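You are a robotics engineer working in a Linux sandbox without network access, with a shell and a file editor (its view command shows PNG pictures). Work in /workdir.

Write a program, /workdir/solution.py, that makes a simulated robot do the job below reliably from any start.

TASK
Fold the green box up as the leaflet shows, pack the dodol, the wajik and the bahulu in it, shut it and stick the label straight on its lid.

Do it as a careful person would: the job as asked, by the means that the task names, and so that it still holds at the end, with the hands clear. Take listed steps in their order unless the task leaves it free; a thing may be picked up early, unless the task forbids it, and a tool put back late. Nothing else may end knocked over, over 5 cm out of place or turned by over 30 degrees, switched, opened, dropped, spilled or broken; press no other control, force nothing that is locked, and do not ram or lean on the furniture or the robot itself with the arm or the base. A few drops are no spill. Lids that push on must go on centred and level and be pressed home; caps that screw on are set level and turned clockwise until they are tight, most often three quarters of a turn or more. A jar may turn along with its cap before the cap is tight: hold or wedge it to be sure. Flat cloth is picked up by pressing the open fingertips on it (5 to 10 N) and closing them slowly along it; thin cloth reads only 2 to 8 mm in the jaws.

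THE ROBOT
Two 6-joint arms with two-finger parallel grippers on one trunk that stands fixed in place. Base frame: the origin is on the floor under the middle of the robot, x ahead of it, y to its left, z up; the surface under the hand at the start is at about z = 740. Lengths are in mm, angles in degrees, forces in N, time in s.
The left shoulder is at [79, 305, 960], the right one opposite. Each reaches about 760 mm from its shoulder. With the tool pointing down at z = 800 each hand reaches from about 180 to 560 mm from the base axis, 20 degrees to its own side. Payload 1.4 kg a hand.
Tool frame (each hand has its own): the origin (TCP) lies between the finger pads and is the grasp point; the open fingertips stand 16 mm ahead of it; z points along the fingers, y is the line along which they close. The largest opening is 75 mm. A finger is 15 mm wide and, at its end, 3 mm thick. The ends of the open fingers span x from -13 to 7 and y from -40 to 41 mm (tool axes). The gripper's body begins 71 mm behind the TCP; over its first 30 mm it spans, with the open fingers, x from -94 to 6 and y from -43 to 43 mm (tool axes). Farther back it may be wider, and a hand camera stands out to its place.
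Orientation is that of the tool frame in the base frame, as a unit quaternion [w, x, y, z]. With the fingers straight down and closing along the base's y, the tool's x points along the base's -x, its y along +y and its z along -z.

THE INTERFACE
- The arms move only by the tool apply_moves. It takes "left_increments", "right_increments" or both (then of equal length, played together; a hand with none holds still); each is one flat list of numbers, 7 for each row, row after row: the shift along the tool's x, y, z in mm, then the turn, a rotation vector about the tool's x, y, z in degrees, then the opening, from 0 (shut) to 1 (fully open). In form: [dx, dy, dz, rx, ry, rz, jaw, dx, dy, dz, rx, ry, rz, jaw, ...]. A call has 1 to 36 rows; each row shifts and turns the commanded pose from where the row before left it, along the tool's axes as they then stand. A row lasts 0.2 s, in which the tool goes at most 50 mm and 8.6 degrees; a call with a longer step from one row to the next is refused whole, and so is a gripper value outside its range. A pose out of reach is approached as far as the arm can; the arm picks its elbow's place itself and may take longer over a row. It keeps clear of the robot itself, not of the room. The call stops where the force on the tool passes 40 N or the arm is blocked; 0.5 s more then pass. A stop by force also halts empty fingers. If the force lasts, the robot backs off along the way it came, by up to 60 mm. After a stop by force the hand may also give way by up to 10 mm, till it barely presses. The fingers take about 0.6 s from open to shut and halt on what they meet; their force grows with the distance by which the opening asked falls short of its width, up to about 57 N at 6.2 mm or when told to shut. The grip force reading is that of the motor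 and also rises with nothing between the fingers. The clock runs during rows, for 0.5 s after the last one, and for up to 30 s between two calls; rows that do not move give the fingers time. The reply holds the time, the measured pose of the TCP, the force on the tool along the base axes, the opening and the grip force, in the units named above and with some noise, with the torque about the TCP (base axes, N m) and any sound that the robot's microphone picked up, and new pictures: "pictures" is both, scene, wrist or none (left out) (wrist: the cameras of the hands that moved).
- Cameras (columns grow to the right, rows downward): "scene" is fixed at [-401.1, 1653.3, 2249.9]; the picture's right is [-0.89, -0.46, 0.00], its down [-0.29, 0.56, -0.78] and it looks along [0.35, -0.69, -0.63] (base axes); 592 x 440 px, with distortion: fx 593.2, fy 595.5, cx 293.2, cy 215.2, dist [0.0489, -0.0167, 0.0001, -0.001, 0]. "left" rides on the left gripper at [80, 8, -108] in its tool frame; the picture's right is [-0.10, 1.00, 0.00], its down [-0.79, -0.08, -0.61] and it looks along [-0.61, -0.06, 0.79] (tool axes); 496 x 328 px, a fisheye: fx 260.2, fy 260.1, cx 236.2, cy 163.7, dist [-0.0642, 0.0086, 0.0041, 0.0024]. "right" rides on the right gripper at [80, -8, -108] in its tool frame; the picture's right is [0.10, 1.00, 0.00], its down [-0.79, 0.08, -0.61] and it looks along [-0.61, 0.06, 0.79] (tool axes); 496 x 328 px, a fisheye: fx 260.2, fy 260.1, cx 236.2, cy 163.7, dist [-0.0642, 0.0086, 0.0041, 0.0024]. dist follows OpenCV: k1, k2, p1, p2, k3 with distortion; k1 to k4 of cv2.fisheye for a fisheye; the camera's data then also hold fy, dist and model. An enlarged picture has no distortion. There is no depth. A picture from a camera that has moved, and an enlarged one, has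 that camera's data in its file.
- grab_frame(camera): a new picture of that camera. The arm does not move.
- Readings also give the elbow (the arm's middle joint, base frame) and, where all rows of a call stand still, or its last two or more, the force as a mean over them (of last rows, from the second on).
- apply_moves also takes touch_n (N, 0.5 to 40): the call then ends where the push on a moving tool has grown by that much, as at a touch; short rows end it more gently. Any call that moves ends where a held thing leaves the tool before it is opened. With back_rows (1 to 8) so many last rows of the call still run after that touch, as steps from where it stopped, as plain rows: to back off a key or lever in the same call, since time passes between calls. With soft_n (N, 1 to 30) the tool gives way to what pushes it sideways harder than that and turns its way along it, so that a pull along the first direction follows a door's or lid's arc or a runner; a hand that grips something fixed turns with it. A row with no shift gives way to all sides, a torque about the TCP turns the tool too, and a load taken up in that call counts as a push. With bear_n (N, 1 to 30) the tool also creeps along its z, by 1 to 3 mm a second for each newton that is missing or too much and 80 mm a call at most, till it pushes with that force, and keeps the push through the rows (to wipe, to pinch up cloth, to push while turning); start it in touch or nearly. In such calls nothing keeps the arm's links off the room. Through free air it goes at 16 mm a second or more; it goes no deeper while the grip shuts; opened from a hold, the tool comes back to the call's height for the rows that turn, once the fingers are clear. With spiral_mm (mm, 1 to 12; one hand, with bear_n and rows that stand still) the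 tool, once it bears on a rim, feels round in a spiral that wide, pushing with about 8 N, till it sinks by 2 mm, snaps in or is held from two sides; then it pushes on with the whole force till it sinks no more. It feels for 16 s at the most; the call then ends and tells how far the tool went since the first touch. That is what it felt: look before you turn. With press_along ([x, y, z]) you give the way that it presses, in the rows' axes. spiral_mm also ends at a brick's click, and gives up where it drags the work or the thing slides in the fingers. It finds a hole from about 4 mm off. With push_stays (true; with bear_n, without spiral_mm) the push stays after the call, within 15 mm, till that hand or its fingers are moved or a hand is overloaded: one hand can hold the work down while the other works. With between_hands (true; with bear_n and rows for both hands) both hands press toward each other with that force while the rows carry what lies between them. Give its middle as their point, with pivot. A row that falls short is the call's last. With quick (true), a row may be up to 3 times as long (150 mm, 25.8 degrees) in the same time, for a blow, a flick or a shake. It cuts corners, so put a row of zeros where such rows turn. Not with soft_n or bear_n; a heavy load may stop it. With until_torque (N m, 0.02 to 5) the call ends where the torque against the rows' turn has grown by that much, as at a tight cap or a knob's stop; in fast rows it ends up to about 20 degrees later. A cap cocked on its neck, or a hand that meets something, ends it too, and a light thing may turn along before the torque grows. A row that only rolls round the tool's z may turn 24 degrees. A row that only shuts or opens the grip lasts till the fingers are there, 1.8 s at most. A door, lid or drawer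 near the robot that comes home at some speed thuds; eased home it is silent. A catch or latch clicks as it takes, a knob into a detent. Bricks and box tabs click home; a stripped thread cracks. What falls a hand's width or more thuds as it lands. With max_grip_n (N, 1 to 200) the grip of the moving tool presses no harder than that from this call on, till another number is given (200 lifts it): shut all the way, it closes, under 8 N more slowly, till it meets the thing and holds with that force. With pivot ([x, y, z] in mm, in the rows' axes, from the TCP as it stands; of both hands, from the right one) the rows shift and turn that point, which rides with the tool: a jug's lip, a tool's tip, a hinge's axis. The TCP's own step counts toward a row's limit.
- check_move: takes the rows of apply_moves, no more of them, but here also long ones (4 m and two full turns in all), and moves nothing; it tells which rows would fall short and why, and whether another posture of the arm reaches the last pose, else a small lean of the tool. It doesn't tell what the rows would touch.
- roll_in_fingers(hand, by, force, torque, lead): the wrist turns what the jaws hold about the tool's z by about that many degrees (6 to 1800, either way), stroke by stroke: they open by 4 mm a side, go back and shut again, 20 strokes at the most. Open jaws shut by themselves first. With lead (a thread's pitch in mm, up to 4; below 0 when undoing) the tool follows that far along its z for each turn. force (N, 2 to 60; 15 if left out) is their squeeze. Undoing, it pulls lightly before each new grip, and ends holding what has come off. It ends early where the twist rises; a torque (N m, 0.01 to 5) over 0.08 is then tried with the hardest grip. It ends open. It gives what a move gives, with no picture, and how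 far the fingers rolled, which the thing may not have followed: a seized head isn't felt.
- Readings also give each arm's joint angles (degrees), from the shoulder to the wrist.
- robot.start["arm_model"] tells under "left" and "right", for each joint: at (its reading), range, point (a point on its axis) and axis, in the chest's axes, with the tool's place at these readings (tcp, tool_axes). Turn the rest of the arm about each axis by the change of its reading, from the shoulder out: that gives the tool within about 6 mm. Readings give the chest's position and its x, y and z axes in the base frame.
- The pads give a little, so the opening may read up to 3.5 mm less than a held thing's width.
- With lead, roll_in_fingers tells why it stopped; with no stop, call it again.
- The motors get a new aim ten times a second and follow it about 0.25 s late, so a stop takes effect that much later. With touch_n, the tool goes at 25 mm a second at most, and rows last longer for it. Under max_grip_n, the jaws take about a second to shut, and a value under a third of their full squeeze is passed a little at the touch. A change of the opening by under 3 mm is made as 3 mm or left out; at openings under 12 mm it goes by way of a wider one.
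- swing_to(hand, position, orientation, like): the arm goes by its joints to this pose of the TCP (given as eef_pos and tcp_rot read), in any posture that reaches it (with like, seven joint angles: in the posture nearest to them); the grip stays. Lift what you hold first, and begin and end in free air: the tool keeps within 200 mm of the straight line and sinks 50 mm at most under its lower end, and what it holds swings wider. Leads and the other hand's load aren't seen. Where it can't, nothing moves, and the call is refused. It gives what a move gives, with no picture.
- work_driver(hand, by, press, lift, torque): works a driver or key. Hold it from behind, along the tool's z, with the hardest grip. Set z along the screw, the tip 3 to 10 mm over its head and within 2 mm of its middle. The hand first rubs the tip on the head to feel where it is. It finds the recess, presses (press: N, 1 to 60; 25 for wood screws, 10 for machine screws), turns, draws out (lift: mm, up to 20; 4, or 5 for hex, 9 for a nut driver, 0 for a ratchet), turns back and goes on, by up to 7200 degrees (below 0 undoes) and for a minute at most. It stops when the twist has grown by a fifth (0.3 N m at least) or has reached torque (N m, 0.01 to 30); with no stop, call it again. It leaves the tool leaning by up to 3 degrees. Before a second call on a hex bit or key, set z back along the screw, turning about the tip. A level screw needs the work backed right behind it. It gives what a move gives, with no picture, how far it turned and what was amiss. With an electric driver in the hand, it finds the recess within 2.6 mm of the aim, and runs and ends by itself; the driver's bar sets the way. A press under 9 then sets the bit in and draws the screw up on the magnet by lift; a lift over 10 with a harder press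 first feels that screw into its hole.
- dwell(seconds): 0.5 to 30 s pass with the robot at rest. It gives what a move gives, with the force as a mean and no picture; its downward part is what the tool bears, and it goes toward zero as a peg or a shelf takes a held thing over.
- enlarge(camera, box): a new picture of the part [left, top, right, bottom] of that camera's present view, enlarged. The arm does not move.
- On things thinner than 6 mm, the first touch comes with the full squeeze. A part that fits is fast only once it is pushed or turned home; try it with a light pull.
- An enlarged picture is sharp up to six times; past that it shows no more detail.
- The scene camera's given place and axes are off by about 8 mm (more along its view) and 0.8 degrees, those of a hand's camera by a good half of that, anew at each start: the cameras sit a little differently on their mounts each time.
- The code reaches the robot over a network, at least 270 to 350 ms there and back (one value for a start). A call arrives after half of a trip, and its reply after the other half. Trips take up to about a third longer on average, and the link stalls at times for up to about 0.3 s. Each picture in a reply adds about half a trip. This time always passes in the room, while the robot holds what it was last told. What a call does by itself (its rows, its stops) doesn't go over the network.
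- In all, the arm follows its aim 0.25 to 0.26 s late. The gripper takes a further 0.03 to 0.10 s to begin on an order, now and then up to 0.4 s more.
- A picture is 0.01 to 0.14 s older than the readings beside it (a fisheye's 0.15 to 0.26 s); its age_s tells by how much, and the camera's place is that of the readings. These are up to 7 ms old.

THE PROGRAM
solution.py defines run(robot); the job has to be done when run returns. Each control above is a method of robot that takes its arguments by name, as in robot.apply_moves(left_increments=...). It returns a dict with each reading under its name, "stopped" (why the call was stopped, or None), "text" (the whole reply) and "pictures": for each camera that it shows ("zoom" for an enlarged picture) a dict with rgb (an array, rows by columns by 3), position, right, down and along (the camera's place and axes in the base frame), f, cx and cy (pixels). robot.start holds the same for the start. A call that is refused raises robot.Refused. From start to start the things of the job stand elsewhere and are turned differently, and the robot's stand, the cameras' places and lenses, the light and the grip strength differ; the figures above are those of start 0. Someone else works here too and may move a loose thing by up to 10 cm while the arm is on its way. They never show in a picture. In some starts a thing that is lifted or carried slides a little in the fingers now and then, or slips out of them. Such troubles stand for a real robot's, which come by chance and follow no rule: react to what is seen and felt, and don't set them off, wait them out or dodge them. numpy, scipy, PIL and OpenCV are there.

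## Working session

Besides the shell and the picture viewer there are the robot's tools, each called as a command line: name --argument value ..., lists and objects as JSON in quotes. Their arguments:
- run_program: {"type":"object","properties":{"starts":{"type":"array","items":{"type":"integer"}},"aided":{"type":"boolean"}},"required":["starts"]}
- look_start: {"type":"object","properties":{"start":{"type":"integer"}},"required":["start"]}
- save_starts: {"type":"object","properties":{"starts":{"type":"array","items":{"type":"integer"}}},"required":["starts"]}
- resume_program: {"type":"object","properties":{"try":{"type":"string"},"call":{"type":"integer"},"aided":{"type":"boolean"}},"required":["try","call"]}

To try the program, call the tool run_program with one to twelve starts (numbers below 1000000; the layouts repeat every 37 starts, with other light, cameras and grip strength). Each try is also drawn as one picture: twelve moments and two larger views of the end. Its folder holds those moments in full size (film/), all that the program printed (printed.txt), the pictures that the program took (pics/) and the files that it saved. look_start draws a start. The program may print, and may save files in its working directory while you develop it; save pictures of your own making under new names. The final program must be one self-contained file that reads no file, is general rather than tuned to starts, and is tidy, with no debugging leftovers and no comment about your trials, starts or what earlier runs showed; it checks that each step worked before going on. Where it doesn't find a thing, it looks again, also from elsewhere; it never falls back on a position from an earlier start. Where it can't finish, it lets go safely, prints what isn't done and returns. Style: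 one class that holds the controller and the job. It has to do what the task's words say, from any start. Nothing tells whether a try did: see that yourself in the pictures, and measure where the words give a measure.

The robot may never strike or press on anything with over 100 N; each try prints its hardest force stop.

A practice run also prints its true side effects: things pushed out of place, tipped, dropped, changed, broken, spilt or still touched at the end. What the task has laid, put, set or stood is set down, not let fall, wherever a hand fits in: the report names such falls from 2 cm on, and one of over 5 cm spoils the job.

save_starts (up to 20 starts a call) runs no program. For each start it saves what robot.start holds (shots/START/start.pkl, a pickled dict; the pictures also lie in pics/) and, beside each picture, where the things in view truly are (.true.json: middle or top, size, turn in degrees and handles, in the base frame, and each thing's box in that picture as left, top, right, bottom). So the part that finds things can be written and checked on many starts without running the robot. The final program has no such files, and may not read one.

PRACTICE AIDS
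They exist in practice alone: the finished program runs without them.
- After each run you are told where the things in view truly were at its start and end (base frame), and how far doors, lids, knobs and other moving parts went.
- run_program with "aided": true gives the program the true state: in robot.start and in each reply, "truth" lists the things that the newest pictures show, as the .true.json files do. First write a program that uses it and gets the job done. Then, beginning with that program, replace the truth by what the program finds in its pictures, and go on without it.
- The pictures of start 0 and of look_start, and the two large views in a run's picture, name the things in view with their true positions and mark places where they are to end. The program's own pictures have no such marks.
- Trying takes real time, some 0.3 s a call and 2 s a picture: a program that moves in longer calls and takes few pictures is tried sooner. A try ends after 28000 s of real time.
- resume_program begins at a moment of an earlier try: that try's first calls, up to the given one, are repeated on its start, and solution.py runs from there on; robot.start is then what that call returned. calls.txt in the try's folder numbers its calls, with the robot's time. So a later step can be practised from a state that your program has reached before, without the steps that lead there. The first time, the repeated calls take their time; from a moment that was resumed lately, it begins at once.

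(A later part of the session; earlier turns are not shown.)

```bash
cd /workdir && wc -l sim/*.py && cat sim/sim.py
```

```text
    8 sim/film.py
   13 sim/go.py
   22 sim/par.py
  186 sim/sim.py
  229 total
"""My own rough stand-in for the robot, for catching logic errors. Units inside MuJoCo: m."""
import glob, json, pickle, os, sys, time
import mujoco as mj
exec(''.join(open(f).read() for f in sorted(glob.glob('/workdir/src/[0-2]*.py'))))
from scipy.spatial import ConvexHull
def S(v): return ' '.join('%.6g' % x for x in np.ravel(v))
def PQ(M): q = Rotation.from_matrix(M[:3, :3]).as_quat(); return f'pos="{S(M[:3, 3] / 1e3)}" quat="{S(q[[3, 0, 1, 2]])}"'
def cube(lo, hi): return np.array([(x, y, z) for x in (lo[0], hi[0]) for y in (lo[1], hi[1]) for z in (lo[2], hi[2])], float)
def prism(o, z0, z1): return np.array([(*p, z) for p in o for z in (z0, z1)], float)
TN = lambda n: 'green box ' + {'front': 'front wall', 'back': 'back wall', 'tuck': 'tuck flap'}.get(n, n.replace('inner', 'inner wall').replace('outer', 'outer wall').replace('top', 'wall top').replace('wing', 'lid wing'))
exec(open('/workdir/sim/par.py').read())
class Refused(Exception): pass
class Robot:
    Refused = Refused
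    def __init__(s, start):
        n = start % 37; s.rng = R = np.random.default_rng(start)
        s.st0 = st = pickle.load(open(f'/workdir/shots/{n}/start.pkl', 'rb')); s.P = P = Packer(SimpleNamespace(start=st))
        T = {t['name']: t for f in glob.glob(f'/workdir/shots/{n}/pics/*.true.json') for t in json.load(open(f))['things']}
        s.meshes, s.polys, s.warned = [], [], {}
        def geom(body, name, V, rgb, mu=.5, mass=None, ct=(1, 1), extra=''):
            V = np.array(V, float); H = ConvexHull(V); k = len(s.meshes); s.meshes.append(f'<mesh name="m{k}" vertex="{S(V[H.vertices] / 1e3)}"/>')
            if rgb is not None:
                for eq in np.unique(H.equations.round(4), axis=0):
                    F = V[abs(V @ eq[:3] + eq[3]) < .06]; c = F.mean(0); u = unit(F[0] - c); F = F[np.argsort(np.arctan2((F - c) @ np.cross(eq[:3], u), (F - c) @ u))]
                    s.polys.append((body, F, eq[:3], np.array(rgb, float)))
            lo, hi = V.min(0), V.max(0); isbox = abs(H.volume - np.prod(hi - lo)) < 1e-3 * H.volume
            shape = f'type="box" pos="{S((lo + hi) / 2e3)}" size="{S((hi - lo) / 2e3)}"' if isbox else f'type="mesh" mesh="m{k}"'
            return f'<geom name="{name}#{k}" {shape} friction="{mu} .005 .0001" mass="{mass if mass is not None else H.volume * 1e-9 * CARD_DENSITY}" contype="{ct[0]}" conaffinity="{ct[1]}" {extra}/>'
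        X_ = '<geom name="table#" type="plane" pos="0 0 .74" size="2 2 .1" friction=".55 .005 .0001" contype="1" conaffinity="7"/>'
        s.polys.append(('world', cube((120, -900, 740), (1000, 900, 740))[[0, 2, 6, 4]], Z, np.array((165, 165, 170.))))
        X_ += geom('world', 'plate', cube(PLATE[0], PLATE[1]), (45, 45, 50), ct=(1, 7))
        lab = T.get('label', dict(centre=[400, -380, 815], yaw=-90)); s.label0 = L = planar(*lab['centre'][:2], lab['yaw'], 815)
        s.feeder = F = L @ shift(FEEDER_OFF)
        for V, rgb in FEEDER: X_ += geom('world', 'feeder', carry(F, V), rgb, ct=(1, 7))
        s.leaflet = LF = planar(*LEAFLETS.get(n, (720, 0, 0)))
        for V, rgb in LEAFLET: X_ += geom('world', 'leaflet', carry(LF, V), rgb, ct=(1, 7))
        s.err, act, eq = {}, '', ''
        for h in HANDS:
            a = P.arms[h]; s.err[h] = e = R.normal(0, 1, 24) * np.r_[[2.2] * 6, .5, .5, .5, 10, 10, 3, .3, .3, .3, 3, 2.5, 5, [0] * 6] + ARM_MEAN
            X_ += f'<body {PQ(P.base(a, e))}>'
            for i in range(6):
                X_ += f'<body name="{h}{i}" gravcomp="1"><inertial pos="{S(a.points[min(i + 1, 5)] / 1e3)}" mass="{(.3, .6, .6, .3, .2, .5)[i]}" diaginertia=".002 .002 .002"/><joint name="{h}{i}" pos="{S(a.points[i] / 1e3)}" axis="{S(a.axes[i])}" damping="{(6, 6, 5, .7, .7, .6)[i]}" armature="{(.03, .03, .03, .005, .005, .005)[i]}" frictionloss="{DEAD_BAND[i] / SOFTNESS[i] * R.uniform(.8, 1.25)}" solimpfriction=".99 .999 .001"/>'
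                act += f'<position name="{h}{i}" joint="{h}{i}" kp="{np.degrees(1 / (SOFTNESS[i] * R.uniform(.96, 1.04) + GIVE[i]))}"/>'
            X_ += f'<body name="{h}" {PQ(a.tool)} gravcomp="1">'; D = (38, 38, 42); c = (2, 1 + 4)
            X_ += geom(h, h + ' palm', cube((-94, -43, -108), (6, 43, -86)), D, mass=.1, ct=c) + geom(h, h + ' motor', prism([(-44 + 28.5 * cos(k), 28.5 * sin(k)) for k in range(0, 360, 45)], -211, -108), D, mass=.1, ct=c)
            X_ += geom(h, h + ' camera', cube((74, 8 * SIDE[h] - 11, -147), (97, 8 * SIDE[h] + 11, -125)), None, mass=.02, ct=c) + geom(h, h + ' stalk', cube((-20, -4, -146), (80, 4, -138)), None, mass=.02, ct=c)
            for sg in (1, -1):
                b = f'{h}f{sg}'; m = np.array((1, sg, 1))
                X_ += f'<body name="{b}" gravcomp="1"><joint name="{b}" type="slide" axis="0 {sg} 0" range="-.001 .0375" damping="60" armature=".5"/>'
                lv = lambda z, x, t: [(u, v, z) for u in (x, 6.3) for v in (.3, t)]
                X_ += geom(b, h + ' finger', np.array(lv(0, -7, 2.7) + lv(-28, -28, 7)) * m, D, MU_FINGER, .02, c, 'priority="1" solimp=".99 .999 .0005"') + geom(b, h + ' finger', np.array(lv(-28, -28, 7) + lv(-74, -62, 24.5)) * m, D, MU_FINGER, .02, c, 'priority="1" solimp=".99 .999 .0005"')
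                X_ += geom(b, h + ' pad', np.array([(u, v, z) for z, x in ((-.5, -6.5), (-PAD, -6.5 - .7 * PAD)) for u in (x, 6) for v in (0, 1)]) * m, None, MU_PAD, .005, c, 'priority="2" condim="4" solimp=".99 .999 .0005"') + '</body>'
            X_ += '</body>' * 8; eq += f'<joint joint1="{h}f1" joint2="{h}f-1" solref=".004 1" solimp=".99 .999 .001"/>'
            act += f'<position name="{h}jaw" joint="{h}f1" kp="36000" forcerange="-80 80"/>'
        G = (38, 98, 62)
        def panel(name):
            p = P.panels[name]; o = p.outline; x = f'<body name="{name}">' if p.parent else f'<body name="floor" {PQ(planar(*T["green box"]["centre"][:2], T["green box"]["yaw"]))}><freejoint/>'
            if p.parent:
                x += f'<joint name="{name}" pos="{S(p.hinge / 1e3)}" axis="{S(p.axis)}" range="{LIMITS[0]} {LIMITS[1]}" damping=".002" armature="2e-5" stiffness=".1" solreflimit=".004 1"/>'
            if name == 'front': parts = [cube((-97, -117.3, 0), (-11, -54.1, 3)), cube((11, -117.3, 0), (97, -54.1, 3)), cube((-11, -107, 0), (11, -54.1, 3))]
            elif name == 'floor': parts = [cube((-98.3, -54.1, 0), (98.3, 54.1, 3))]
            elif 'inner' in name: parts = [prism(np.clip(o, -INNER_END, INNER_END), 0, 3)]
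            else: parts = [prism(o, 0, 3)]
            x += ''.join(geom(name, name, V, G, MU_CARD, ct=(4, 7)) for V in parts)
            if name == 'floor':
                for sx in (1, -1):
                    for sy in (1, -1): s.polys.append((name, np.c_[np.array(SLOT[:4]) * (sx, sy), [3.05] * 4], Z, np.array((110, 112, 115.))))
            if 'inner' in name:
                for sy in (1, -1): s.polys += [(name, np.array([(x_ * p.way[0], y * sy, z) for x_, y in ((INNER_END, 18.5), (232, 18.5), (232, 38.5), (INNER_END, 38.5))]), Z * np.sign(z - 1), np.array(G, float)) for z in (0, 3)]
            return x + ''.join(panel(k) for k, v in P.panels.items() if v.parent == name) + '</body>'
        X_ += panel('floor')
        for i, (k, rgb, m) in enumerate((('dodol', (70, 42, 28), .08), ('wajik', (205, 165, 60), .07), ('bahulu', (150, 35, 45), .02))):
            t = T.get(k, dict(centre=[300 + 110 * i, 480], yaw=40 * i))
            X_ += f'<body name="{k}" {PQ(planar(*t["centre"][:2], t["yaw"], 749.1))}><freejoint/>' + geom(k, k, cube((-23, -42.5, -9), (23, 42.5, 9)), rgb, .6, m, (4, 7)) + '</body>'
            s.polys.append((k, cube((-17, -19, 9.1), (17, 19, 9.1))[[0, 2, 6, 4]], Z, np.array((215, 212, 200.))))
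        X_ += f'<body name="label" {PQ(L)}><freejoint/><inertial pos="0 0 0" mass=".002" diaginertia="1e-5 1e-5 1e-5"/>' + geom('label', 'label', cube((-30, -40, 0.1), (30, 40, .7)), (225, 220, 205), .8, .002, (4, 3)) + '</body>'
        eq += '<weld name="feed" body1="label" solref=".02 1"/><weld name="stick" body1="lid" body2="label" active="false"/>'
        for h in HANDS: eq += f'<connect name="{h} tab" body1="{h} inner" body2="floor" anchor="0 0 0" active="false" solref=".005 1"/>'
        s.m = m = mj.MjModel.from_xml_string(f'<mujoco><compiler angle="degree" autolimits="true"/><option timestep=".002" integrator="implicitfast" cone="elliptic" impratio="{IMPRATIO}"><flag multiccd="enable"/></option><default><geom solref=".005 1" solimp=".95 .99 .001"/></default><asset>{"".join(s.meshes)}</asset><worldbody>{X_}</worldbody><equality>{eq}</equality><actuator>{act}</actuator></mujoco>')
        s.d = d = mj.MjData(m); s.ja = {h: np.array([m.joint(f'{h}{i}').qposadr[0] for i in range(6)]) for h in HANDS}
        s.cn = list(P.panels)[1:]; s.cj = np.array([m.joint(k).id for k in s.cn]); s.ca = m.jnt_qposadr[s.cj]
        s.clen = np.array([P.panels[k].length for k in s.cn]) * R.uniform(.8, 1.25); s.rest = np.zeros(len(s.cn)); s.peak = np.zeros(len(s.cn))
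        s.cmd, s.aim, s.jaw, s.grip, s.jawnow, s.hist, s.sounds, s.frames = {}, {}, dict.fromkeys(HANDS, 1.), dict.fromkeys(HANDS, 57.), dict.fromkeys(HANDS, 1.), [], [], []
        for h in HANDS:
            s.cmd[h] = P.read_pose(h) @ shift(0, 0, -TIP); s.aim[h] = q = P.joints(h); d.qpos[s.ja[h]] = np.radians(q - P.arms[h].at + s.offset(h, q))
            for sg in (1, -1): d.joint(f'{h}f{sg}').qpos = .0375
        s.rays = {}; s.gname = [m.geom(i).name.split('#')[0] for i in range(m.ngeom)]; s.pinch = {}; s.cpu = time.process_time(); s.calls = 0; s.hooks = []
        s.idle(.5); s.start = dict(s.reply(HANDS), arm_model=st['arm_model']); s.start['pictures']['scene'] = st['pictures']['scene']
    def __getstate__(s): return {k: v for k, v in s.__dict__.items() if k not in ('P', 'rays', 'frames')}
    def __setstate__(s, v): s.__dict__.update(v); s.P = Packer(SimpleNamespace(start=s.st0)); s.rays = {}; s.frames = []; s.cpu = time.process_time()
    def offset(s, h, q): return s.err[h][:6] + s.err[h][18:] * s.P.torques(s.P.arms[h], q)
    def q(s, h): q = np.degrees(s.d.qpos[s.ja[h]]) + s.P.arms[h].at; i = s.m.actuator(h + '0').id; return q - s.offset(h, q - s.err[h][:6]) + GIVE * s.d.actuator_force[i:i + 6]
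    def B(s, name): b = s.d.body(name); return pose(b.xmat.reshape(3, 3), b.xpos * 1e3)
    def warn(s, k, v=0):
        if v >= s.warned.get(k, -1) * 1.5 + .5 or k not in s.warned: s.warned[k] = v; print(f'   SIM t={s.d.time:.1f} call {s.calls}: {k} {v:.1f}', file=s.log if hasattr(s, 'log') else sys.stdout)
    def force(s, h):
        F = np.zeros(3); f = np.zeros(6)
        for i, c in enumerate(s.d.contact):
            a, b = (s.gname[g] for g in c.geom); pa, pb = (x.split()[0] == h and x.split()[-1] in ('finger', 'pad', 'palm', 'motor', 'camera', 'stalk') for x in (a, b))
            if pa == pb: continue
            mj.mj_contactForce(s.m, s.d, i, f); F += c.frame.reshape(3, 3).T @ f[:3] * (1 if pb else -1); own, oth = (b, a) if pb else (a, b)
            if f[0] > .2 and (own.split()[-1] not in ('finger', 'pad') or oth in ('plate', 'feeder', 'leaflet')): s.warn(f'{own} touches {oth}', f[0])
        return F
    def felt(s, h):
        i = s.m.actuator(h + '0').id; M, pts, ax = s.P.chain(s.P.arms[h], s.q(h)); J = np.c_[np.cross(ax, M[:3, 3] - pts) / 1e3, ax]
        return -np.linalg.solve(J, s.d.actuator_force[i:i + 6] - s.m.dof_damping[s.ja[h]] * s.d.qvel[s.ja[h]])[:3]
    def tick(s):
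        m, d = s.m, s.d; s.hist = (s.hist + [dict(s.aim)])[-9:]
        for h in HANDS:
            q = s.hist[0][h]; i = m.actuator(h + '0').id; d.ctrl[i:i + 6] = np.radians(q - s.P.arms[h].at + s.offset(h, q))
            s.jawnow[h] += np.clip(s.jaw[h] - s.jawnow[h], -1, 1).clip(*np.array((-1, 1)) * .02 / (.6 if s.grip[h] > 50 else 1)); w = d.joint(h + 'f1').qpos[0]
            d.ctrl[i + 6] = max(s.jawnow[h] * .0375 - (.0032 if s.jawnow[h] < .005 else 0), w - 2 * s.grip[h] / 36000 - .0001); s.jawnow[h] = max(s.jawnow[h], w / .0375 - .1) if w > .0035 else s.jawnow[h]
        crease(s, np.degrees(d.qpos[s.ca]), .02); extras(s)
        mj.mj_step(m, d, 10)
    def idle(s, t):
        for _ in range(int(t / .02 + .5)): s.tick()
    def lag(s): t = time.process_time() - s.cpu; s.calls += 1; s.idle(.16 + min(t, 2)); [f(s) for f in s.hooks]
    def apply_moves(s, left_increments=None, right_increments=None, max_grip_n=None, pictures=None, touch_n=None, quick=False):
        rows = {h: np.reshape(r, (-1, 7)) for h, r in zip(HANDS, (left_increments, right_increments)) if r is not None}; s.lag(); stopped = None; more = {}
        for h, r in rows.items():
            if len(r) > 36 or norm(r[:, :3]).max() > 50 * (1 + 2 * quick) or norm(r[:, 3:6]).max() > 8.6 * (1 + 2 * quick) or r[:, 6].min() < 0 or r[:, 6].max() > 1: raise Refused('bad rows')
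            if max_grip_n: s.grip[h] = min(max_grip_n, 57)
        F0 = {h: s.felt(h) for h in rows}
        for i in range(len(r)):
            a0, a1 = dict(s.aim), {}
            for h, r in rows.items():
                s.cmd[h] = s.cmd[h] @ motion(r[i, [3, 4, 5, 0, 1, 2]]); a1[h], spare = s.P.solve(s.P.arms[h], s.cmd[h] @ shift(0, 0, TIP)); s.jaw[h] = r[i, 6]
                if spare < -3: s.warn(h + ' out of reach', -spare)
            for h in rows:
                c = s.P.balls(h, a1[h], s.jaw[h] * 75); o = OTHER[h]; c2 = s.P.balls(o, a1.get(o, s.aim[o]), s.jaw[o] * 75); rad = r2 = s.P.radii
                g = (box_distance(c, *PLATE) - rad).min(), (norm(c[:, None] - c2) - rad[:, None] - r2).min()
                if g[0] < 20: s.warn(h + ' near plate', 20 - g[0])
                if g[1] < 22: s.warn('arms near', 22 - g[1])
            n = 10 if not touch_n else max(10, int(max(norm(r[i, :3]) for r in rows.values()) * 2))
            for k in range(n):
                for h in rows: s.aim[h] = a0[h] + (a1[h] - a0[h]) * (k + 1) / n
                s.tick()
            [s.force(h) for h in rows]; F = {h: s.felt(h) for h in rows}
            if any(norm(F[h]) > 40 or (touch_n and norm(F[h] - F0[h]) > touch_n) for h in rows):
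                stopped = 'force'
                for h in rows: s.aim[h] = s.q(h); s.cmd[h] = s.P.chain(s.P.arms[h], s.aim[h])[0] @ shift(0, 0, -TIP)
                break
        s.idle(.66); return s.reply(list(rows) if pictures in ('wrist', 'both') else (), stopped)
    def dwell(s, seconds): s.lag(); s.idle(seconds); return s.reply(())
    def grab_frame(s, camera): s.lag(); r = s.reply([camera]); s.idle(.3); s.cpu = time.process_time(); return r
    def reply(s, cams, stopped=None):
        r = {'stopped': stopped, 't': round(s.d.time, 1), 'chest position': [0, 0, 960.], 'pictures': {}, 'text': ''}
        for h in HANDS:
            M = s.P.chain(s.P.arms[h], s.q(h))[0]; q = Rotation.from_matrix(M[:3, :3]).as_quat(); w = s.d.joint(h + 'f1').qpos[0] * 2e3
            r.update({h + '_eef_pos': carry(M, (0, 0, -TIP)).round(1).tolist(), h + '_tcp_rot': q[[3, 0, 1, 2]].round(3).tolist(), h + '_wrist_force': (s.felt(h) + s.rng.normal(0, .3, 3)).round(1).tolist(), h + '_grip_width': round(max(w, 0), 1), h + '_gripper_force': abs(s.d.actuator(h + 'jaw').force[0]) / 2})
            if h in cams:
                c = dict(s.st0['pictures'][h]); E = M @ s.P.arms[h].mount; c.update(position=E[:3, 3], right=E[:3, 0], down=E[:3, 1], along=E[:3, 2])
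                c['rgb'] = s.render(s.B(h) @ s.P.arms[h].mount @ motion(s.err[h][12:18]), c, h); r['pictures'][h] = c
        if s.sounds: r['sound'] = ', '.join(s.sounds); s.sounds = []
        r['truth'] = [dict(name=TN(k), now=v) for k, v in zip(s.cn, np.degrees(s.d.qpos[s.ca]))]
        for k in ('floor', 'dodol', 'wajik', 'bahulu', 'label'):
            M = s.B(k); r['truth'].append(dict(name='green box' if k == 'floor' else k, centre=(M[:3, 3] + Z * 1.5 * (k == 'floor')).tolist(), yaw=heading(M), tilt=round(np.degrees(np.arccos(min(1, M[2, 2]))))))
        if getattr(s, 'film', False): s.frames.append((s.calls, s.d.qpos.copy()))
        s.cpu = time.process_time(); return r
    def render(s, E, cam, key, size=(496, 328), over=2):
        w, h = size[0] * over, size[1] * over
        if key not in s.rays:
            uv = (np.stack(np.meshgrid(np.arange(w), np.arange(h)), -1) + .5) / over - .5; p = (uv - (cam['cx'], cam['cy'])) / (cam['f'], cam.get('fy', cam['f'])); r = norm(p) + 1e-9
            if cam.get('model') == 'fisheye':
                t = np.linspace(0, 1.6, 400); k = cam['dist']; t = np.interp(r, t * (1 + t**2 * (k[0] + t**2 * (k[1] + t**2 * (k[2] + t**2 * k[3])))), t)
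            else: t = np.arctan(r)
            s.rays[key] = np.dstack([p * (np.sin(t) / r)[..., None], np.cos(t)]).astype(np.float32)
        rays = s.rays[key]; img = np.full((h, w, 3), 90, np.uint8); zb = np.full((h, w), 1e9, np.float32); Ei = inv(E); Ms = {}
        for body, F, n, rgb in s.polys:
            if body not in Ms: Ms[body] = s.B(body)
            M = Ei @ Ms[body]; V = F @ M[:3, :3].T + M[:3, 3]; nc = M[:3, :3] @ n; dd = nc @ V[0]
            if dd >= 0 or V[:, 2].max() < 5: continue
            V2 = np.roll(V, -1, 0); x0, y0, x1, y1 = 0, 0, w, h
            if V[:, 2].min() > 5:
                px = (project(cam, V + (V2 - V) * np.linspace(0, 1, 7)[:, None, None]).reshape(-1, 2) + .5) * over
                (x0, y0), (x1, y1) = np.clip(px.min(0) - 4, 0, (w, h)).astype(int), np.clip(px.max(0) + 5, 0, (w, h)).astype(int)
                if x1 <= x0 or y1 <= y0: continue
            N = np.cross(V, V2); N *= np.sign(N @ V.mean(0))[:, None]; D = rays[y0:y1, x0:x1] @ np.c_[nc, N.T].astype(np.float32)
            t = np.float32(dd) / np.minimum(D[..., 0], -1e-6); ok = t < zb[y0:y1, x0:x1]
            for k in range(1, D.shape[2]): ok &= D[..., k] >= 0
            nw = Ms[body][:3, :3] @ n; zb[y0:y1, x0:x1][ok] = t[ok]; img[y0:y1, x0:x1][ok] = np.clip(rgb * (.62 + .3 * max(0, nw @ unit((.3, .2, .9))) + .12 * abs(nw @ unit((-.6, .7, .2)))), 0, 255)
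        img = cv2.resize(img, size, interpolation=cv2.INTER_AREA).astype(np.float32)
        return np.clip(cv2.GaussianBlur(img, (0, 0), .6) + s.rng.normal(0, 2, img.shape), 0, 255).astype(np.uint8)
    def snap(s, frm=(-120, 420, 330), size=(420, 320), f=480):
        c = s.B('floor')[:3, 3] + (0, 0, 60); al = unit(-np.array(frm, float)); rt = unit(np.cross(al, Z))
        return s.render(pose(np.c_[rt, np.cross(al, rt), al], c + frm), dict(f=f, cx=size[0] / 2, cy=size[1] / 2), ('s', size, f), size, 1)
```

```bash
cd /workdir && cat sim/par.py sim/film.py; cat dry.py
```

```text
CARD_DENSITY, MU_CARD, MU_FINGER, MU_PAD, PAD, IMPRATIO, LIMITS, INNER_END = 190, .5, .55, 1.0, 30, 10, (-100, 170), 227.5
FEEDER_OFF = (0, 42.5, -75)
FEEDER = [(cube((-59, -59, 0), (59, 61, 74.9)), (50, 52, 58))]
LEAFLETS = {}
LEAFLET = [(carry(swing(np.zeros(3), Y, 25.), cube((0, -150, 0), (4, 150, 220))), (200, 200, 195))]
def crease(s, a, dt):
    p = s.peak = np.clip(s.peak, a - 15, a + 15); s.peak += (a - p) * dt / 17 * (abs(a - .6 * p) > .4 * abs(p) + 6)
    s.m.qpos_spring[s.ca] = np.radians(.6 * s.peak) if not RATCHET else np.radians(ratchet(s, a, dt)); s.m.jnt_stiffness[s.cj] = 2.3e-3 * s.clen
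RATCHET = True
def ratchet(s, a, dt):
    r = s.rest
    r = np.where(a > r, np.maximum(r, .6 * (a - 15)), np.where(a < 0, np.minimum(r, .6 * (a + 15)), r))
    r = r + np.where(a > 0, np.maximum(.6 * a - r, 0), np.minimum(.6 * a - r, 0)) * dt / 17 * (abs(a - r) > 4)
    s.rest = r; return r
def extras(s):
    m, d = s.m, s.d
    for h in HANDS:
        e = m.equality(h + ' tab').id
        if not d.eq_active[e]:
            p = np.array([-SIDE[h] * 227.5, 0, 1.5]); w = carry(inv(s.B('floor')) @ s.B(h + ' inner'), p)
            if abs(w[0]) > 89 and w[2] < 9 and abs(w[0]) < 100:
                m.eq_data[e, :3] = p / 1e3; m.eq_data[e, 3:6] = w / 1e3; d.eq_active[e] = 1; s.sounds.append('click')
"""film.py start calls [fx,fy,fz] [f]"""
import sys, pickle; sys.path.insert(0, '/workdir/sim'); from sim import *
n = int(sys.argv[1]); r = Robot(n); F = dict(pickle.load(open(f'/workdir/sim/out/run_start{n}/frames.pkl', 'rb'))); ims = []
frm = eval(sys.argv[3]) if len(sys.argv) > 3 else (330, 330, 300)
for c in eval(sys.argv[2]):
    r.d.qpos[:] = F[c]; mj.mj_forward(r.m, r.d); im = r.snap(frm, f=float(sys.argv[4]) if len(sys.argv) > 4 else 480).copy(); cv2.putText(im, str(c), (4, 16), 0, .55, (255, 255, 0), 1); ims.append(im)
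while len(ims) % 3: ims.append(ims[0] * 0)
cv2.imwrite('/workdir/v/f.png', np.vstack([np.hstack(ims[i:i + 3]) for i in range(0, len(ims), 3)])[..., ::-1])
import glob, pickle, sys, time, os, json
os.environ['OPENBLAS_NUM_THREADS']='1'
exec(''.join(open(f).read() for f in sorted(glob.glob('/workdir/src/[0-8]*.py'))))
np.set_printoptions(precision=0, suppress=True, linewidth=200)
class Dry(Packer):
    def begin(s, job): s.job=job; raise Snag('dry')
    def recover(s, e): pass
    def inspect(s, h, after, disturbed=()):
        s.angles.update(after); j=s.job
        if hasattr(j,'way'):
            s.box_places.append(np.r_[j.way[-1,:2,3],heading(j.way[-1])]+s.random.normal(0,1,3)*(4,4,2)); s.log.append('>%d,%d,%d'%tuple(s.box_places[-1]))
        else: s.log.append(j.step.title.replace('left ','l').replace('right ','r').replace('lever ','L').replace('fold ','F').replace('push ','P').replace(' ','').replace('wing','w').replace('inner','i').replace('front','f').replace('back','b').replace('ear','e').replace('tuck','t'))
def load(n):
    st=pickle.load(open(f'shots/{n}/start.pkl','rb')); p=Dry(SimpleNamespace(start=st)); p.log=[]
    T={t['name']:t for f in glob.glob(f'shots/{n}/pics/*.true.json') for t in json.load(open(f))['things']}
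    p.box_places=[np.r_[T['green box']['centre'][:2],T['green box']['yaw']]]
    for k in ('dodol','wajik','bahulu'):
        if k in T: p.obstacles[k]=(planar(*T[k]['centre'][:2],T[k]['yaw']),np.array([-23,-42.5,0]),np.array([23,42.5,18]))
    if 'label' in T:
        L=planar(*T['label']['centre'][:2],T['label']['yaw'])
        p.obstacles['feeder']=(L,np.array([-60,-18,0]),np.array([60,104,76])); p.obstacles['label']=(L,np.array([-30,-40,70]),np.array([30,40,78]))
    p.obstacles['leaflet']=(planar(max(620,carry(p.box,p.edges.points)[:,0].max()+20),0,0)@swing(np.zeros(3),Y,20.),np.array([0,-400,0]),np.array([200,400,220]))
    p.table_edge=min(200,p.box[0,3]-60); p.T=T
    return p
if __name__=='__main__':
  for n in eval(sys.argv[1]):
    p=load(n); t=time.time(); res='LONG'
    try:
        for k in range(45):
            steps=p.folding_steps()
            if not steps: res='ok'; break
            p.advance(steps)
    except Snag as e: res='STUCK '+str(sorted({s.title for r,s in steps}))
    print(n,p.box_places[0],res,'%d steps %d slides %.0fs'%(len(p.log),sum(x[0]=='>' for x in p.log),time.time()-t),' '.join(p.log) if res!='ok' or len(sys.argv)>2 else ' '.join(x for x in p.log if x[0]=='>'),flush=True)
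```

```bash
cd /workdir && cat > sim/go.py <<'E'
"""go.py start [checkpoint [state place [steps]]]: runs solution.py on my stand-in, in sim/out/run_startN (TAG=x: run_startN_x)"""
import sys, os, time
os.environ['OPENBLAS_NUM_THREADS'] = '1'; sys.path.insert(0, '/workdir/sim'); import sim, pickle, traceback
from sim import *
n = int(sys.argv[1]); src = open('/workdir/solution.py').read(); base = f'/workdir/sim/out/run_start{n}'
d = base + ('_' + os.environ['TAG'] if 'TAG' in os.environ else ''); os.makedirs(d, exist_ok=True); os.chdir(d); open('prog.py', 'w').write(src); sys.path.insert(0, d)
t = time.time(); import prog
pre = dict(inner=33, top=20); pre2 = dict(pre, wing=88, tuck=88); pre3 = dict(pre2, front=20); pre4 = dict(pre3, back=84, lid=-60); pre5 = dict(pre4, front=84); pre6 = dict(pre5, front_ear=80, back_ear=80)
pre7 = dict(pre6, outer=90, top=90, inner=90, front=88, back=88, front_ear=90, back_ear=90)
if len(sys.argv) > 2:
    k = int(sys.argv[2]); f = f'ck{k}.pkl'; state, r, calls = pickle.load(open(f if k and os.path.exists(f) else base + '/' + f, 'rb')); p = prog.Dev(r); p.__dict__.update({a: b for a, b in state.items() if a not in ('robot', 'panels', 'edges', 'hand', 'fingers', 'radii', 'rim')}); p.robot.n = calls
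    if len(sys.argv) > 3:
        for name, v in eval(sys.argv[3]).items():
            name = name.replace('_', ' ')
            for m in [name] if name in p.angles else ['left ' + name, 'right ' + name]: p.angles[m] = v; i = r.cn.index(m); r.d.qpos[r.ca[i]] = np.radians(v); r.rest[i] = v; p.unsure[m] = 3.
        for h in HANDS: p.park(h)
        P = planar(*eval(sys.argv[4]), 740.05); a = r.m.jnt_qposadr[r.m.body('floor').jntadr[0]]; r.d.qpos[a:a + 3] = P[:3, 3] / 1e3; r.d.qpos[a + 3:a + 7] = Rotation.from_matrix(P[:3, :3]).as_quat()[[3, 0, 1, 2]]
        r.d.qvel[:] = 0; mj.mj_forward(r.m, r.d); r.idle(1); p.box_places.append(np.array(eval(sys.argv[4]), float)); p.touched = True; p.adjust(); p.wait(.5); p.inspect('left', {})
        if len(sys.argv) > 5: prog.STEPS = int(sys.argv[5])
else: r = sim.Robot(n)
r.film = True; r.log = prog.OUT
try: prog.experiment(p, k or .1) if len(sys.argv) > 2 else prog.run(r)
except Exception: prog.say(traceback.format_exc())
finally: pickle.dump(r.frames, open('frames.pkl', 'wb')); print(n, 'robot', round(r.d.time), 's; real', round(time.time() - t), 's; calls', r.calls)
E
sed -i 's#^n = int(sys.argv\[1\]); r = Robot(n); F = dict(pickle.load(open(f./workdir/sim/out/run_start{n}/frames.pkl., .rb.)))#n = int(sys.argv[1].split("_")[0]); r = Robot(n); F = dict(pickle.load(open(f"/workdir/sim/out/run_start{sys.argv[1]}/frames.pkl", "rb")))#' sim/film.py
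sed -i 's/(-100, 170)/(-150, 170)/' sim/par.py
python3 - <<'E'
s=open('ex/x2.py').read()
s=s.replace("for k in range(first, 52):\n        checkpoint(p, k)","for k in range(int(first), int(first) + STEPS):\n        checkpoint(p, k) if first != .1 or k else 0").replace("LIMIT = 1000","LIMIT, STEPS = 1200, 52")
open('ex/x2.py','w').write(s)
s=open('src/40_fold.py').read()
a=s.index('        lift = through((60, 8)'); b=s.index('    def stand_up')
s=s[:a]+'''        phases = dict(lift=through((62, 10), seconds=LIFT_TIME) if here[0] < 25 else [])
        phases["down"] = through((18, -14), (30, -46)) if here[1] > -35 else []
        phases["buckle"] = through((55, -84), (78, -110), seconds=BUCKLE_TIME) if here[1] > -50 else []
        phases.update(first=through((100, -96)), second=through((124, -94)), third=through((143, -94), seconds=WALL_TIME))
        after = {name: rests[name] for name in ("back", "lid")}
        step = self.step("back wall", self.swing_back, costs, ("tuck",), True, above=ways[:1], pinch=ways[1:], **phases,
                         leave=through((after["back"] + 3, after["lid"])) + self.letting_go("tuck", grip, angles(*here)))
        step.after, step.disturbs = after, ["tuck", *self.ears("back")]
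        return step

    def swing_back(self, job):
        self.begin(job)
        self.pinch(job)
        if job.step.phases["lift"]:
            self.play(job, "lift")
            self.wait(LIFT_TIME)
        if job.step.phases["buckle"]:
            self.bend(job, *filter(job.step.phases.get, ("down", "buckle")), seconds=BUCKLE_TIME)
        self.play(job, "leave", self.bend(job, "first", "second", "third", seconds=WALL_TIME))
        self.end(job)

'''+s[b:]
open('src/40_fold.py','w').write(s)
s=open('src/01_const.py').read()
s=s.replace("HOLD, LEVER_PRESS, PINCH_PRESS = 17.0, 19.0, 7.5","HOLD, LEVER_PRESS, PINCH_PRESS = 25.0, 19.0, 7.5\nLIFT_TIME, BUCKLE_TIME, WALL_TIME = 4, 8, 24")
open('src/01_const.py','w').write(s)
E
./mk.sh x2; TAG=a python3 sim/go.py 9 0 pre3 "(310,0,-90)" 3 & TAG=a python3 sim/go.py 26 0 pre3 "(340,30,-70)" 3; wait; cut -c1-250 sim/out/run_start9_a/out.txt | head -30;  cut -c1-250 sim/out/run_start26_a/out.txt | head -16
```

```text
26 robot 259 s; real 45 s; calls 86
9 robot 297 s; real 47 s; calls 93
  look left [41] hits 166 0.72 misfit 1 place [314.5  13.5 -90.6] NEW  0.1s
steps 0 0.6s ['back wall', 'back wall', 'back wall', 'back wall']
=== back wall by left t=95.1 cost -46 along [ 4.7  1.8 -8.6] box [314.5  13.5 -90.6] 
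  look left [43] hits 196 0.69 misfit 1 place [314.8  12.1 -90.6]   0.2s
[46] pinch x1.00 t=111.0 | l tip[ 33.7 215.5  32.5] err[ 2.4 -0.4  2.4] F[ 6.  12.2 -0.9] w2.7 B311,0,742,-90,0 fw=19.7 liw=32.9 llw=88.0 lwt=19.8 l=0.9 riw=32.9 rlw=88.0 rwt=20.7 tf=101.1
[47] lift x1.00 t=114.8 | l tip[ 29.8 101.  182. ] err[-3.8  0.5 -2.5] F[ 4.8  8.2 -1.2] w1.9 B299,3,745,-86,2 bw=58.6 fw=19.6 liw=32.9 llw=88.0 low=-0.9 lwt=19.8 l=9.8 riw=32.9 rlw=88.0 row=1.8 rwt=20.7 tf=50.6
[49] down x1.00 t=123.4 | l tip[ 26.7 207.6  36.8] err[-7.   2.5  1. ] F[-7.9 -5.5  3.4] w2.8 B302,3,750,-87,5 bw=12.4 fw=19.8 liw=32.9 llw=88.0 low=-0.9 lwt=19.8 l=-20.4 rbe=4.0 rfe=3.6 riw=32.9 rlw=88.0 row=5.1 rwt=20.7 tf=105.7
[50] buckle x1.04 t=125.2 | l tip[ 20.7 161.2  37.3] err[-12.9   7.2  -2.3] F[ 2.5 20.7 -1.1] w2.7 B295,5,750,-85,5 bw=57.0 fw=19.7 liw=32.9 llw=88.1 low=-0.9 lwt=19.8 l=-88.6 rbe=-1.1 rfe=3.4 riw=32.9 rlw=88.1 row=4.7 rwt=20.5 tf=125.3
[53] first x1.00 t=136.6 | l tip[ 17.8 147.   96.6] err[-15.9   6.3  -5.4] F[ 3.1 16.9  2.1] w2.6 B287,5,747,-83,3 bw=74.7 fw=19.7 liw=32.9 llw=88.0 low=-0.8 lwt=19.9 l=-74.7 rfe=1.5 riw=32.9 rlw=88.0 row=2.9 rwt=20.6 tf=102.7
[54] second x1.09 t=138.2 | l tip[ 21.7 107.1 132.1] err[-12.    8.   -4.2] F[ 3.2 15.3  5.3] w2.6 B283,6,746,-82,3 bw=99.0 fw=19.7 liw=32.9 llw=88.0 low=-0.9 lwt=19.8 l=-79.7 rfe=1.4 riw=32.9 rlw=88.0 row=2.8 rwt=20.6 tf=91.0
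[55] third x1.18 t=139.6 | l tip[ 21.3  69.5 144.3] err[-12.2   9.8  -3.4] F[ 3.8 15.2  8.4] w2.5 B281,6,742,-82,1 bw=120.6 fw=19.7 liw=32.9 llw=88.1 low=-0.9 lwt=19.8 l=-87.1 riw=32.9 rlw=88.1 rwt=20.7 tf=81.1
[58] leave x1.27 t=168.8 | l tip[ 33.7 124.4 194. ] err[-0.   0.   0.8] F[-1.4  0.1 -3.6] w34.0 B284,6,741,-85,0 bw=71.5 fw=19.7 liw=32.9 llw=88.0 lwt=19.8 l=-43.0 riw=32.9 rlw=88.0 rwt=20.6 tf=88.1
  look left [60] hits 126 0.59 misfit 1 place [289.9  17.1 -85.5] NEW back=74(72)~1.6 lid=-45(-43)~2.2 1.2s
steps 1 0.4s ['back wall', 'back wall', 'back wall', 'back wall']
=== back wall by left t=170.6 cost -48 along [ 4.7  1.5 -8.7] box [289.9  17.1 -85.5] 
  look left [62] NONE 0.3s
[65] pinch x1.00 t=185.2 | l tip[  7.6 159.8 139.2] err[ 2.   0.6 -0.9] F[-4.4 -7.7 -1.3] w2.0 B284,6,743,-84,1 bw=72.4 fw=19.8 liw=32.9 llw=88.0 low=-1.0 lwt=19.8 l=-45.2 riw=32.9 rlw=88.0 row=0.7 rwt=20.3 tf=72.5
[66] buckle x1.00 t=188.2 | l tip[  2.8 166.3  35.2] err[-4.8  4.4 -0.3] F[ 3.7 17.5  0.5] w2.6 B280,7,742,-83,0 bw=69.1 fw=19.7 liw=32.9 llw=89.3 lwt=19.9 l=-100.0 riw=32.9 rlw=89.3 rwt=20.2 tf=109.8
[69] first x1.00 t=199.6 | l tip[ -2.3 147.4  95.6] err[-9.9  0.2 -3.6] F[ 3.2 14.4  1.8] w2.4 B273,8,742,-81,0 bw=88.9 fw=19.7 liw=32.9 llw=88.1 low=-0.9 lwt=19.8 l=-87.6 riw=32.9 rlw=88.1 rwt=20.2 tf=88.7
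[70] second x1.02 t=201.3 | l tip[ -0.9 108.2 130.3] err[-8.5  3.4 -3.5] F[ 4.3 14.3  4.8] w2.3 B271,8,741,-80,0 bw=111.3 fw=19.8 liw=32.9 llw=88.1 lwt=19.8 l=-88.2 riw=32.9 rlw=88.1 rwt=20.1 tf=76.5
[71] third x1.06 t=202.7 | l tip[  2.2  72.4 144.7] err[-5.4  7.9 -0.7] F[ 4.8 14.2  8.4] w2.4 B270,8,741,-80,0 bw=127.5 fw=19.7 lbe=-0.7 liw=32.9 llw=88.1 lwt=19.8 l=-88.5 rbe=-0.7 riw=32.9 rlw=88.1 rwt=20.2 tf=69.6
[74] leave x1.15 t=231.9 | l tip[  8.4 138.2 194. ] err[ 0.8 -0.6  1.2] F[-0.8 -0.  -3.4] w34.0 B267,8,741,-80,0 bw=75.1 fw=19.8 liw=32.9 llw=88.0 lwt=19.8 l=-43.3 riw=32.9 rlw=88.0 rwt=20.2 tf=88.1
  look left [76] hits 125 0.64 misfit 0 place [271.8  19.3 -80.7] NEW back=76(75)~1.6 lid=-45(-44)~2.3 0.3s
steps 2 0.4s ['back wall', 'back wall', 'back wall', 'back wall']
=== back wall by left t=233.7 cost -52 along [ 4.7  1.7 -8.7] box [271.8  19.3 -80.7] 
  look left [79] hits 157 0.59 misfit 1 place [271.9  19.6 -80.7]  rw=85(88)~1.5 0.4s
[82] pinch x1.00 t=248.1 | l tip[  6.5 154.6 144.1] err[ 1.   0.8 -1.1] F[-4.5 -6.7 -1.2] w2.2 B267,9,743,-80,1 bw=75.6 fw=19.8 liw=32.9 llw=88.0 low=-0.9 lwt=19.8 l=-46.2 riw=32.9 rlw=88.0 row=0.7 rwt=20.2 tf=71.3
[83] buckle x1.00 t=251.4 | l tip[  1.2 166.8  34.8] err[-5.   4.7 -0.8] F[ 2.7 15.1  0.1] w2.7 B263,9,742,-78,0 bw=68.5 fw=19.7 liw=32.9 llw=89.3 low=-0.7 lwt=19.8 l=-100.0 riw=32.9 rlw=89.3 rwt=20.1 tf=110.5
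[86] first x1.00 t=262.8 | l tip[ -3.7 148.   95.3] err[-10.    0.5  -3.9] F[ 4.2 13.7  2. ] w2.1 B256,9,742,-76,0 bw=89.0 fw=19.7 liw=32.9 llw=88.1 lwt=19.8 l=-88.8 riw=32.9 rlw=88.1 rwt=20.1 tf=90.0
[87] second x1.03 t=264.4 | l tip[ -1.  108.9 130.6] err[-7.4  3.9 -3.3] F[ 3.6 13.3  4. ] w2.4 B254,9,742,-76,0 bw=111.0 fw=19.7 liw=32.9 llw=88.1 low=-0.7 lwt=19.8 l=-88.4 riw=32.9 rlw=88.1 rwt=20.1 tf=78.3
  look left [41] hits 276 0.90 misfit 2 place [334.8  27.9 -71.5] NEW  0.1s
steps 0 0.6s ['back wall', 'back wall', 'back wall', 'back wall']
=== slide by right inner by right t=98.0 cost -33 along [ -0.   0. -10.] box [334.8  27.9 -71.5] to [317.5  21.5 -63.5]
  look right [43] hits 281 0.80 misfit 1 place [336.6  26.5 -71.2]   0.1s
[44] pinch x1.00 t=107.9 | r tip[169.4  -4.5  34.5] err[ 2.7 -4.8 -6. ] F[ 1.1 -6.1  0.4] w2.7 B339,26,741,-70,0 fw=19.6 liw=32.9 llw=88.0 lwt=19.8 riw=52.5 rlw=88.0 rwt=37.8 tf=88.0
[46] leave x1.00 t=111.8 | r tip[167.3   1.   91.4] err[1.1 1.1 2.1] F[ 0.4 -1.3 -2.3] w34.0 B312,40,741,-62,0 fw=19.6 liw=32.9 llw=88.0 lwt=19.8 riw=32.9 rlw=88.0 rwt=20.3 tf=88.0
  look right [47] hits 289 0.79 misfit 0 place [308.4  36.3 -63.6] NEW rt=25(20)~5.7 ri=29(33)~6.1 0.2s
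steps 1 0.6s ['back wall', 'back wall', 'back wall', 'back wall']
=== back wall by left t=111.9 cost -50 along [ 4.7  1.8 -8.6] box [308.4  36.3 -63.6] 
  look left [49] hits 224 0.70 misfit 2 place [308.9  36.  -63.7]  rt=24(20)~5.4 ri=28(33)~6.3 0.1s
[52] pinch x1.00 t=125.3 | l tip[  5.6 214.6  30.4] err[-0.6 -1.3  0.1] F[ 4.2  4.3 -2.7] w2.6 B311,40,741,-62,0 fw=19.8 liw=32.9 llw=88.0 lwt=19.8 riw=32.9 rlw=88.0 rwt=20.6 tf=101.5
[53] lift x1.00 t=129.1 | l tip[  5.6  97.6 179.8] err[-0.4 -2.4 -3. ] F[ 6.6  4.  -3.3] w2.4 B294,33,747,-57,3 bw=57.6 fw=19.6 liw=32.1 llw=88.0 low=-3.6 lwt=18.9 l=9.1 rfe=1.7 riw=32.9 rlw=88.0 row=3.1 rwt=20.9 tf=51.6
[55] down x1.00 t=137.7 | l tip[  0.9 201.9  32.8] err[-4.8 -2.2 -1.3] F[-5.9  2.1  4.7] w2.5 B298,34,747,-60,3 bw=10.9 fw=19.7 liw=32.9 llw=88.0 low=-1.9 lwt=19.8 l=-18.0 rbe=2.3 rfe=1.8 riw=32.9 rlw=88.0 row=3.3 rwt=20.7 tf=103.4
[56] buckle x0.97 t=139.5 | l tip[ -2.8 156.4  35. ] err[-8.4  3.7 -2.8] F[ 4.2 15.  -2.4] w2.6 B292,31,749,-58,5 bw=55.0 fw=19.7 liw=30.9 llw=88.0 low=-6.5 lwt=17.7 l=-85.2 rbe=-0.8 rfe=3.1 riw=32.9 rlw=88.0 row=4.5 rwt=20.7 tf=124.2
[59] first x1.00 t=150.9 | l tip[ -7.3 141.2  93.1] err[-13.1   1.6  -7.2] F[ 6.  12.9  0. ] w2.6 B285,28,744,-57,2 bw=72.9 fw=19.7 liw=32.9 llw=88.0 low=-2.3 lwt=19.8 l=-71.7 riw=32.9 rlw=88.0 row=1.6 rwt=20.7 tf=100.9
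[60] second x1.05 t=152.6 | l tip[ -6.4 101.7 127.8] err[-12.3   3.4  -6.7] F[ 7.4 11.6  3.8] w2.6 B283,28,741,-56,0 bw=98.2 fw=19.7 liw=32.8 llw=88.0 lwt=19.8 l=-77.2 riw=32.9 rlw=88.0 rwt=20.8 tf=87.9
```

```bash
cd /workdir && sed -i "s/s.state(f'{phase} x{scale:.2f}', job.hand)/s.state(f'{phase} x{scale:.2f}', job.hand, *([job.holder.hand] if job.holder else []))/" ex/dev.py && ./mk.sh x2 && TAG=a python3 sim/go.py 9 0 pre3 "(310,0,-90)" 1; grep "^\[" sim/out/run_start9_a/out.txt | sed 's/fw=.*//' | cut -c1-220; python3 sim/film.py 9_a "[46,47,49,50,54,55]" "(60,-420,260)" 420
```

```text
9 robot 171 s; real 20 s; calls 60
[46] pinch x1.00 t=111.0 | l tip[ 33.7 215.5  32.5] err[ 2.4 -0.4  2.4] F[ 6.  12.2 -0.9] w2.7 | r tip[139.1 -39.3   6.4] err[ 1.4 -4.3  0.6] F[ 1.7 -0.1 34.7] w0 B311,0,742,-90,0 
[47] lift x1.00 t=114.8 | l tip[ 30.3 101.1 182.1] err[-3.4  0.6 -2.5] F[ 4.8  8.3 -1.3] w1.9 | r tip[138.1 -40.4   6.5] err[ 0.4 -5.4  0.7] F[ 1.9 -1.1 34. ] w0 B298,3,746,-86,2 bw=58.6 
[49] down x1.00 t=123.4 | l tip[ 26.7 207.7  36.8] err[-7.   2.6  1. ] F[-7.5 -4.5  3.3] w2.5 | r tip[136.9 -40.8   6.5] err[-0.8 -5.8  0.7] F[ 1.6 -3.7 34. ] w0 B302,3,750,-87,5 bw=11.9 
[50] buckle x1.03 t=125.2 | l tip[ 20.8 161.7  37.5] err[-12.8   7.7  -2.1] F[ 2.5 20.7 -1.1] w2.7 | r tip[136.7 -41.5   6.5] err[-1.  -6.5  0.7] F[ 2.6 -4.9 34. ] w0 B295,5,750,-85,5 bw=56.5 
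[53] first x1.00 t=136.6 | l tip[ 18.3 147.1  96.8] err[-15.3   6.5  -5.3] F[ 3.2 17.   2.1] w2.4 | r tip[136.4 -43.1   6.5] err[-1.3 -8.1  0.7] F[ 2.  -4.3 33.7] w0 B287,5,747,-83,3 bw=74.9 
[54] second x1.09 t=138.2 | l tip[ 22.7 107.7 132.8] err[-11.    8.5  -3.5] F[ 3.4 15.4  5.3] w2.6 | r tip[136.1 -43.5   6.6] err[-1.6 -8.5  0.7] F[ 2.3 -4.3 33.4] w0 B283,6,747,-82,3 bw=99.1 
[55] third x1.18 t=139.6 | l tip[ 22.7  69.3 144.7] err[-10.9   9.7  -3. ] F[ 3.9 14.8  8.1] w2.7 | r tip[135.8 -43.6   6.6] err[-1.9 -8.6  0.8] F[ 2.3 -4.3 33. ] w0 B281,6,743,-82,1 bw=120.7 
[58] leave x1.28 t=168.8 | l tip[ 33.7 124.4 194. ] err[-0.   0.   0.8] F[-1.4  0.1 -3.6] w34.0 | r tip[134.1 -44.2   6.6] err[-3.6 -9.2  0.8] F[ 1.4 -0.5 32.9] w0 B283,6,741,-84,0 bw=71.5 
```

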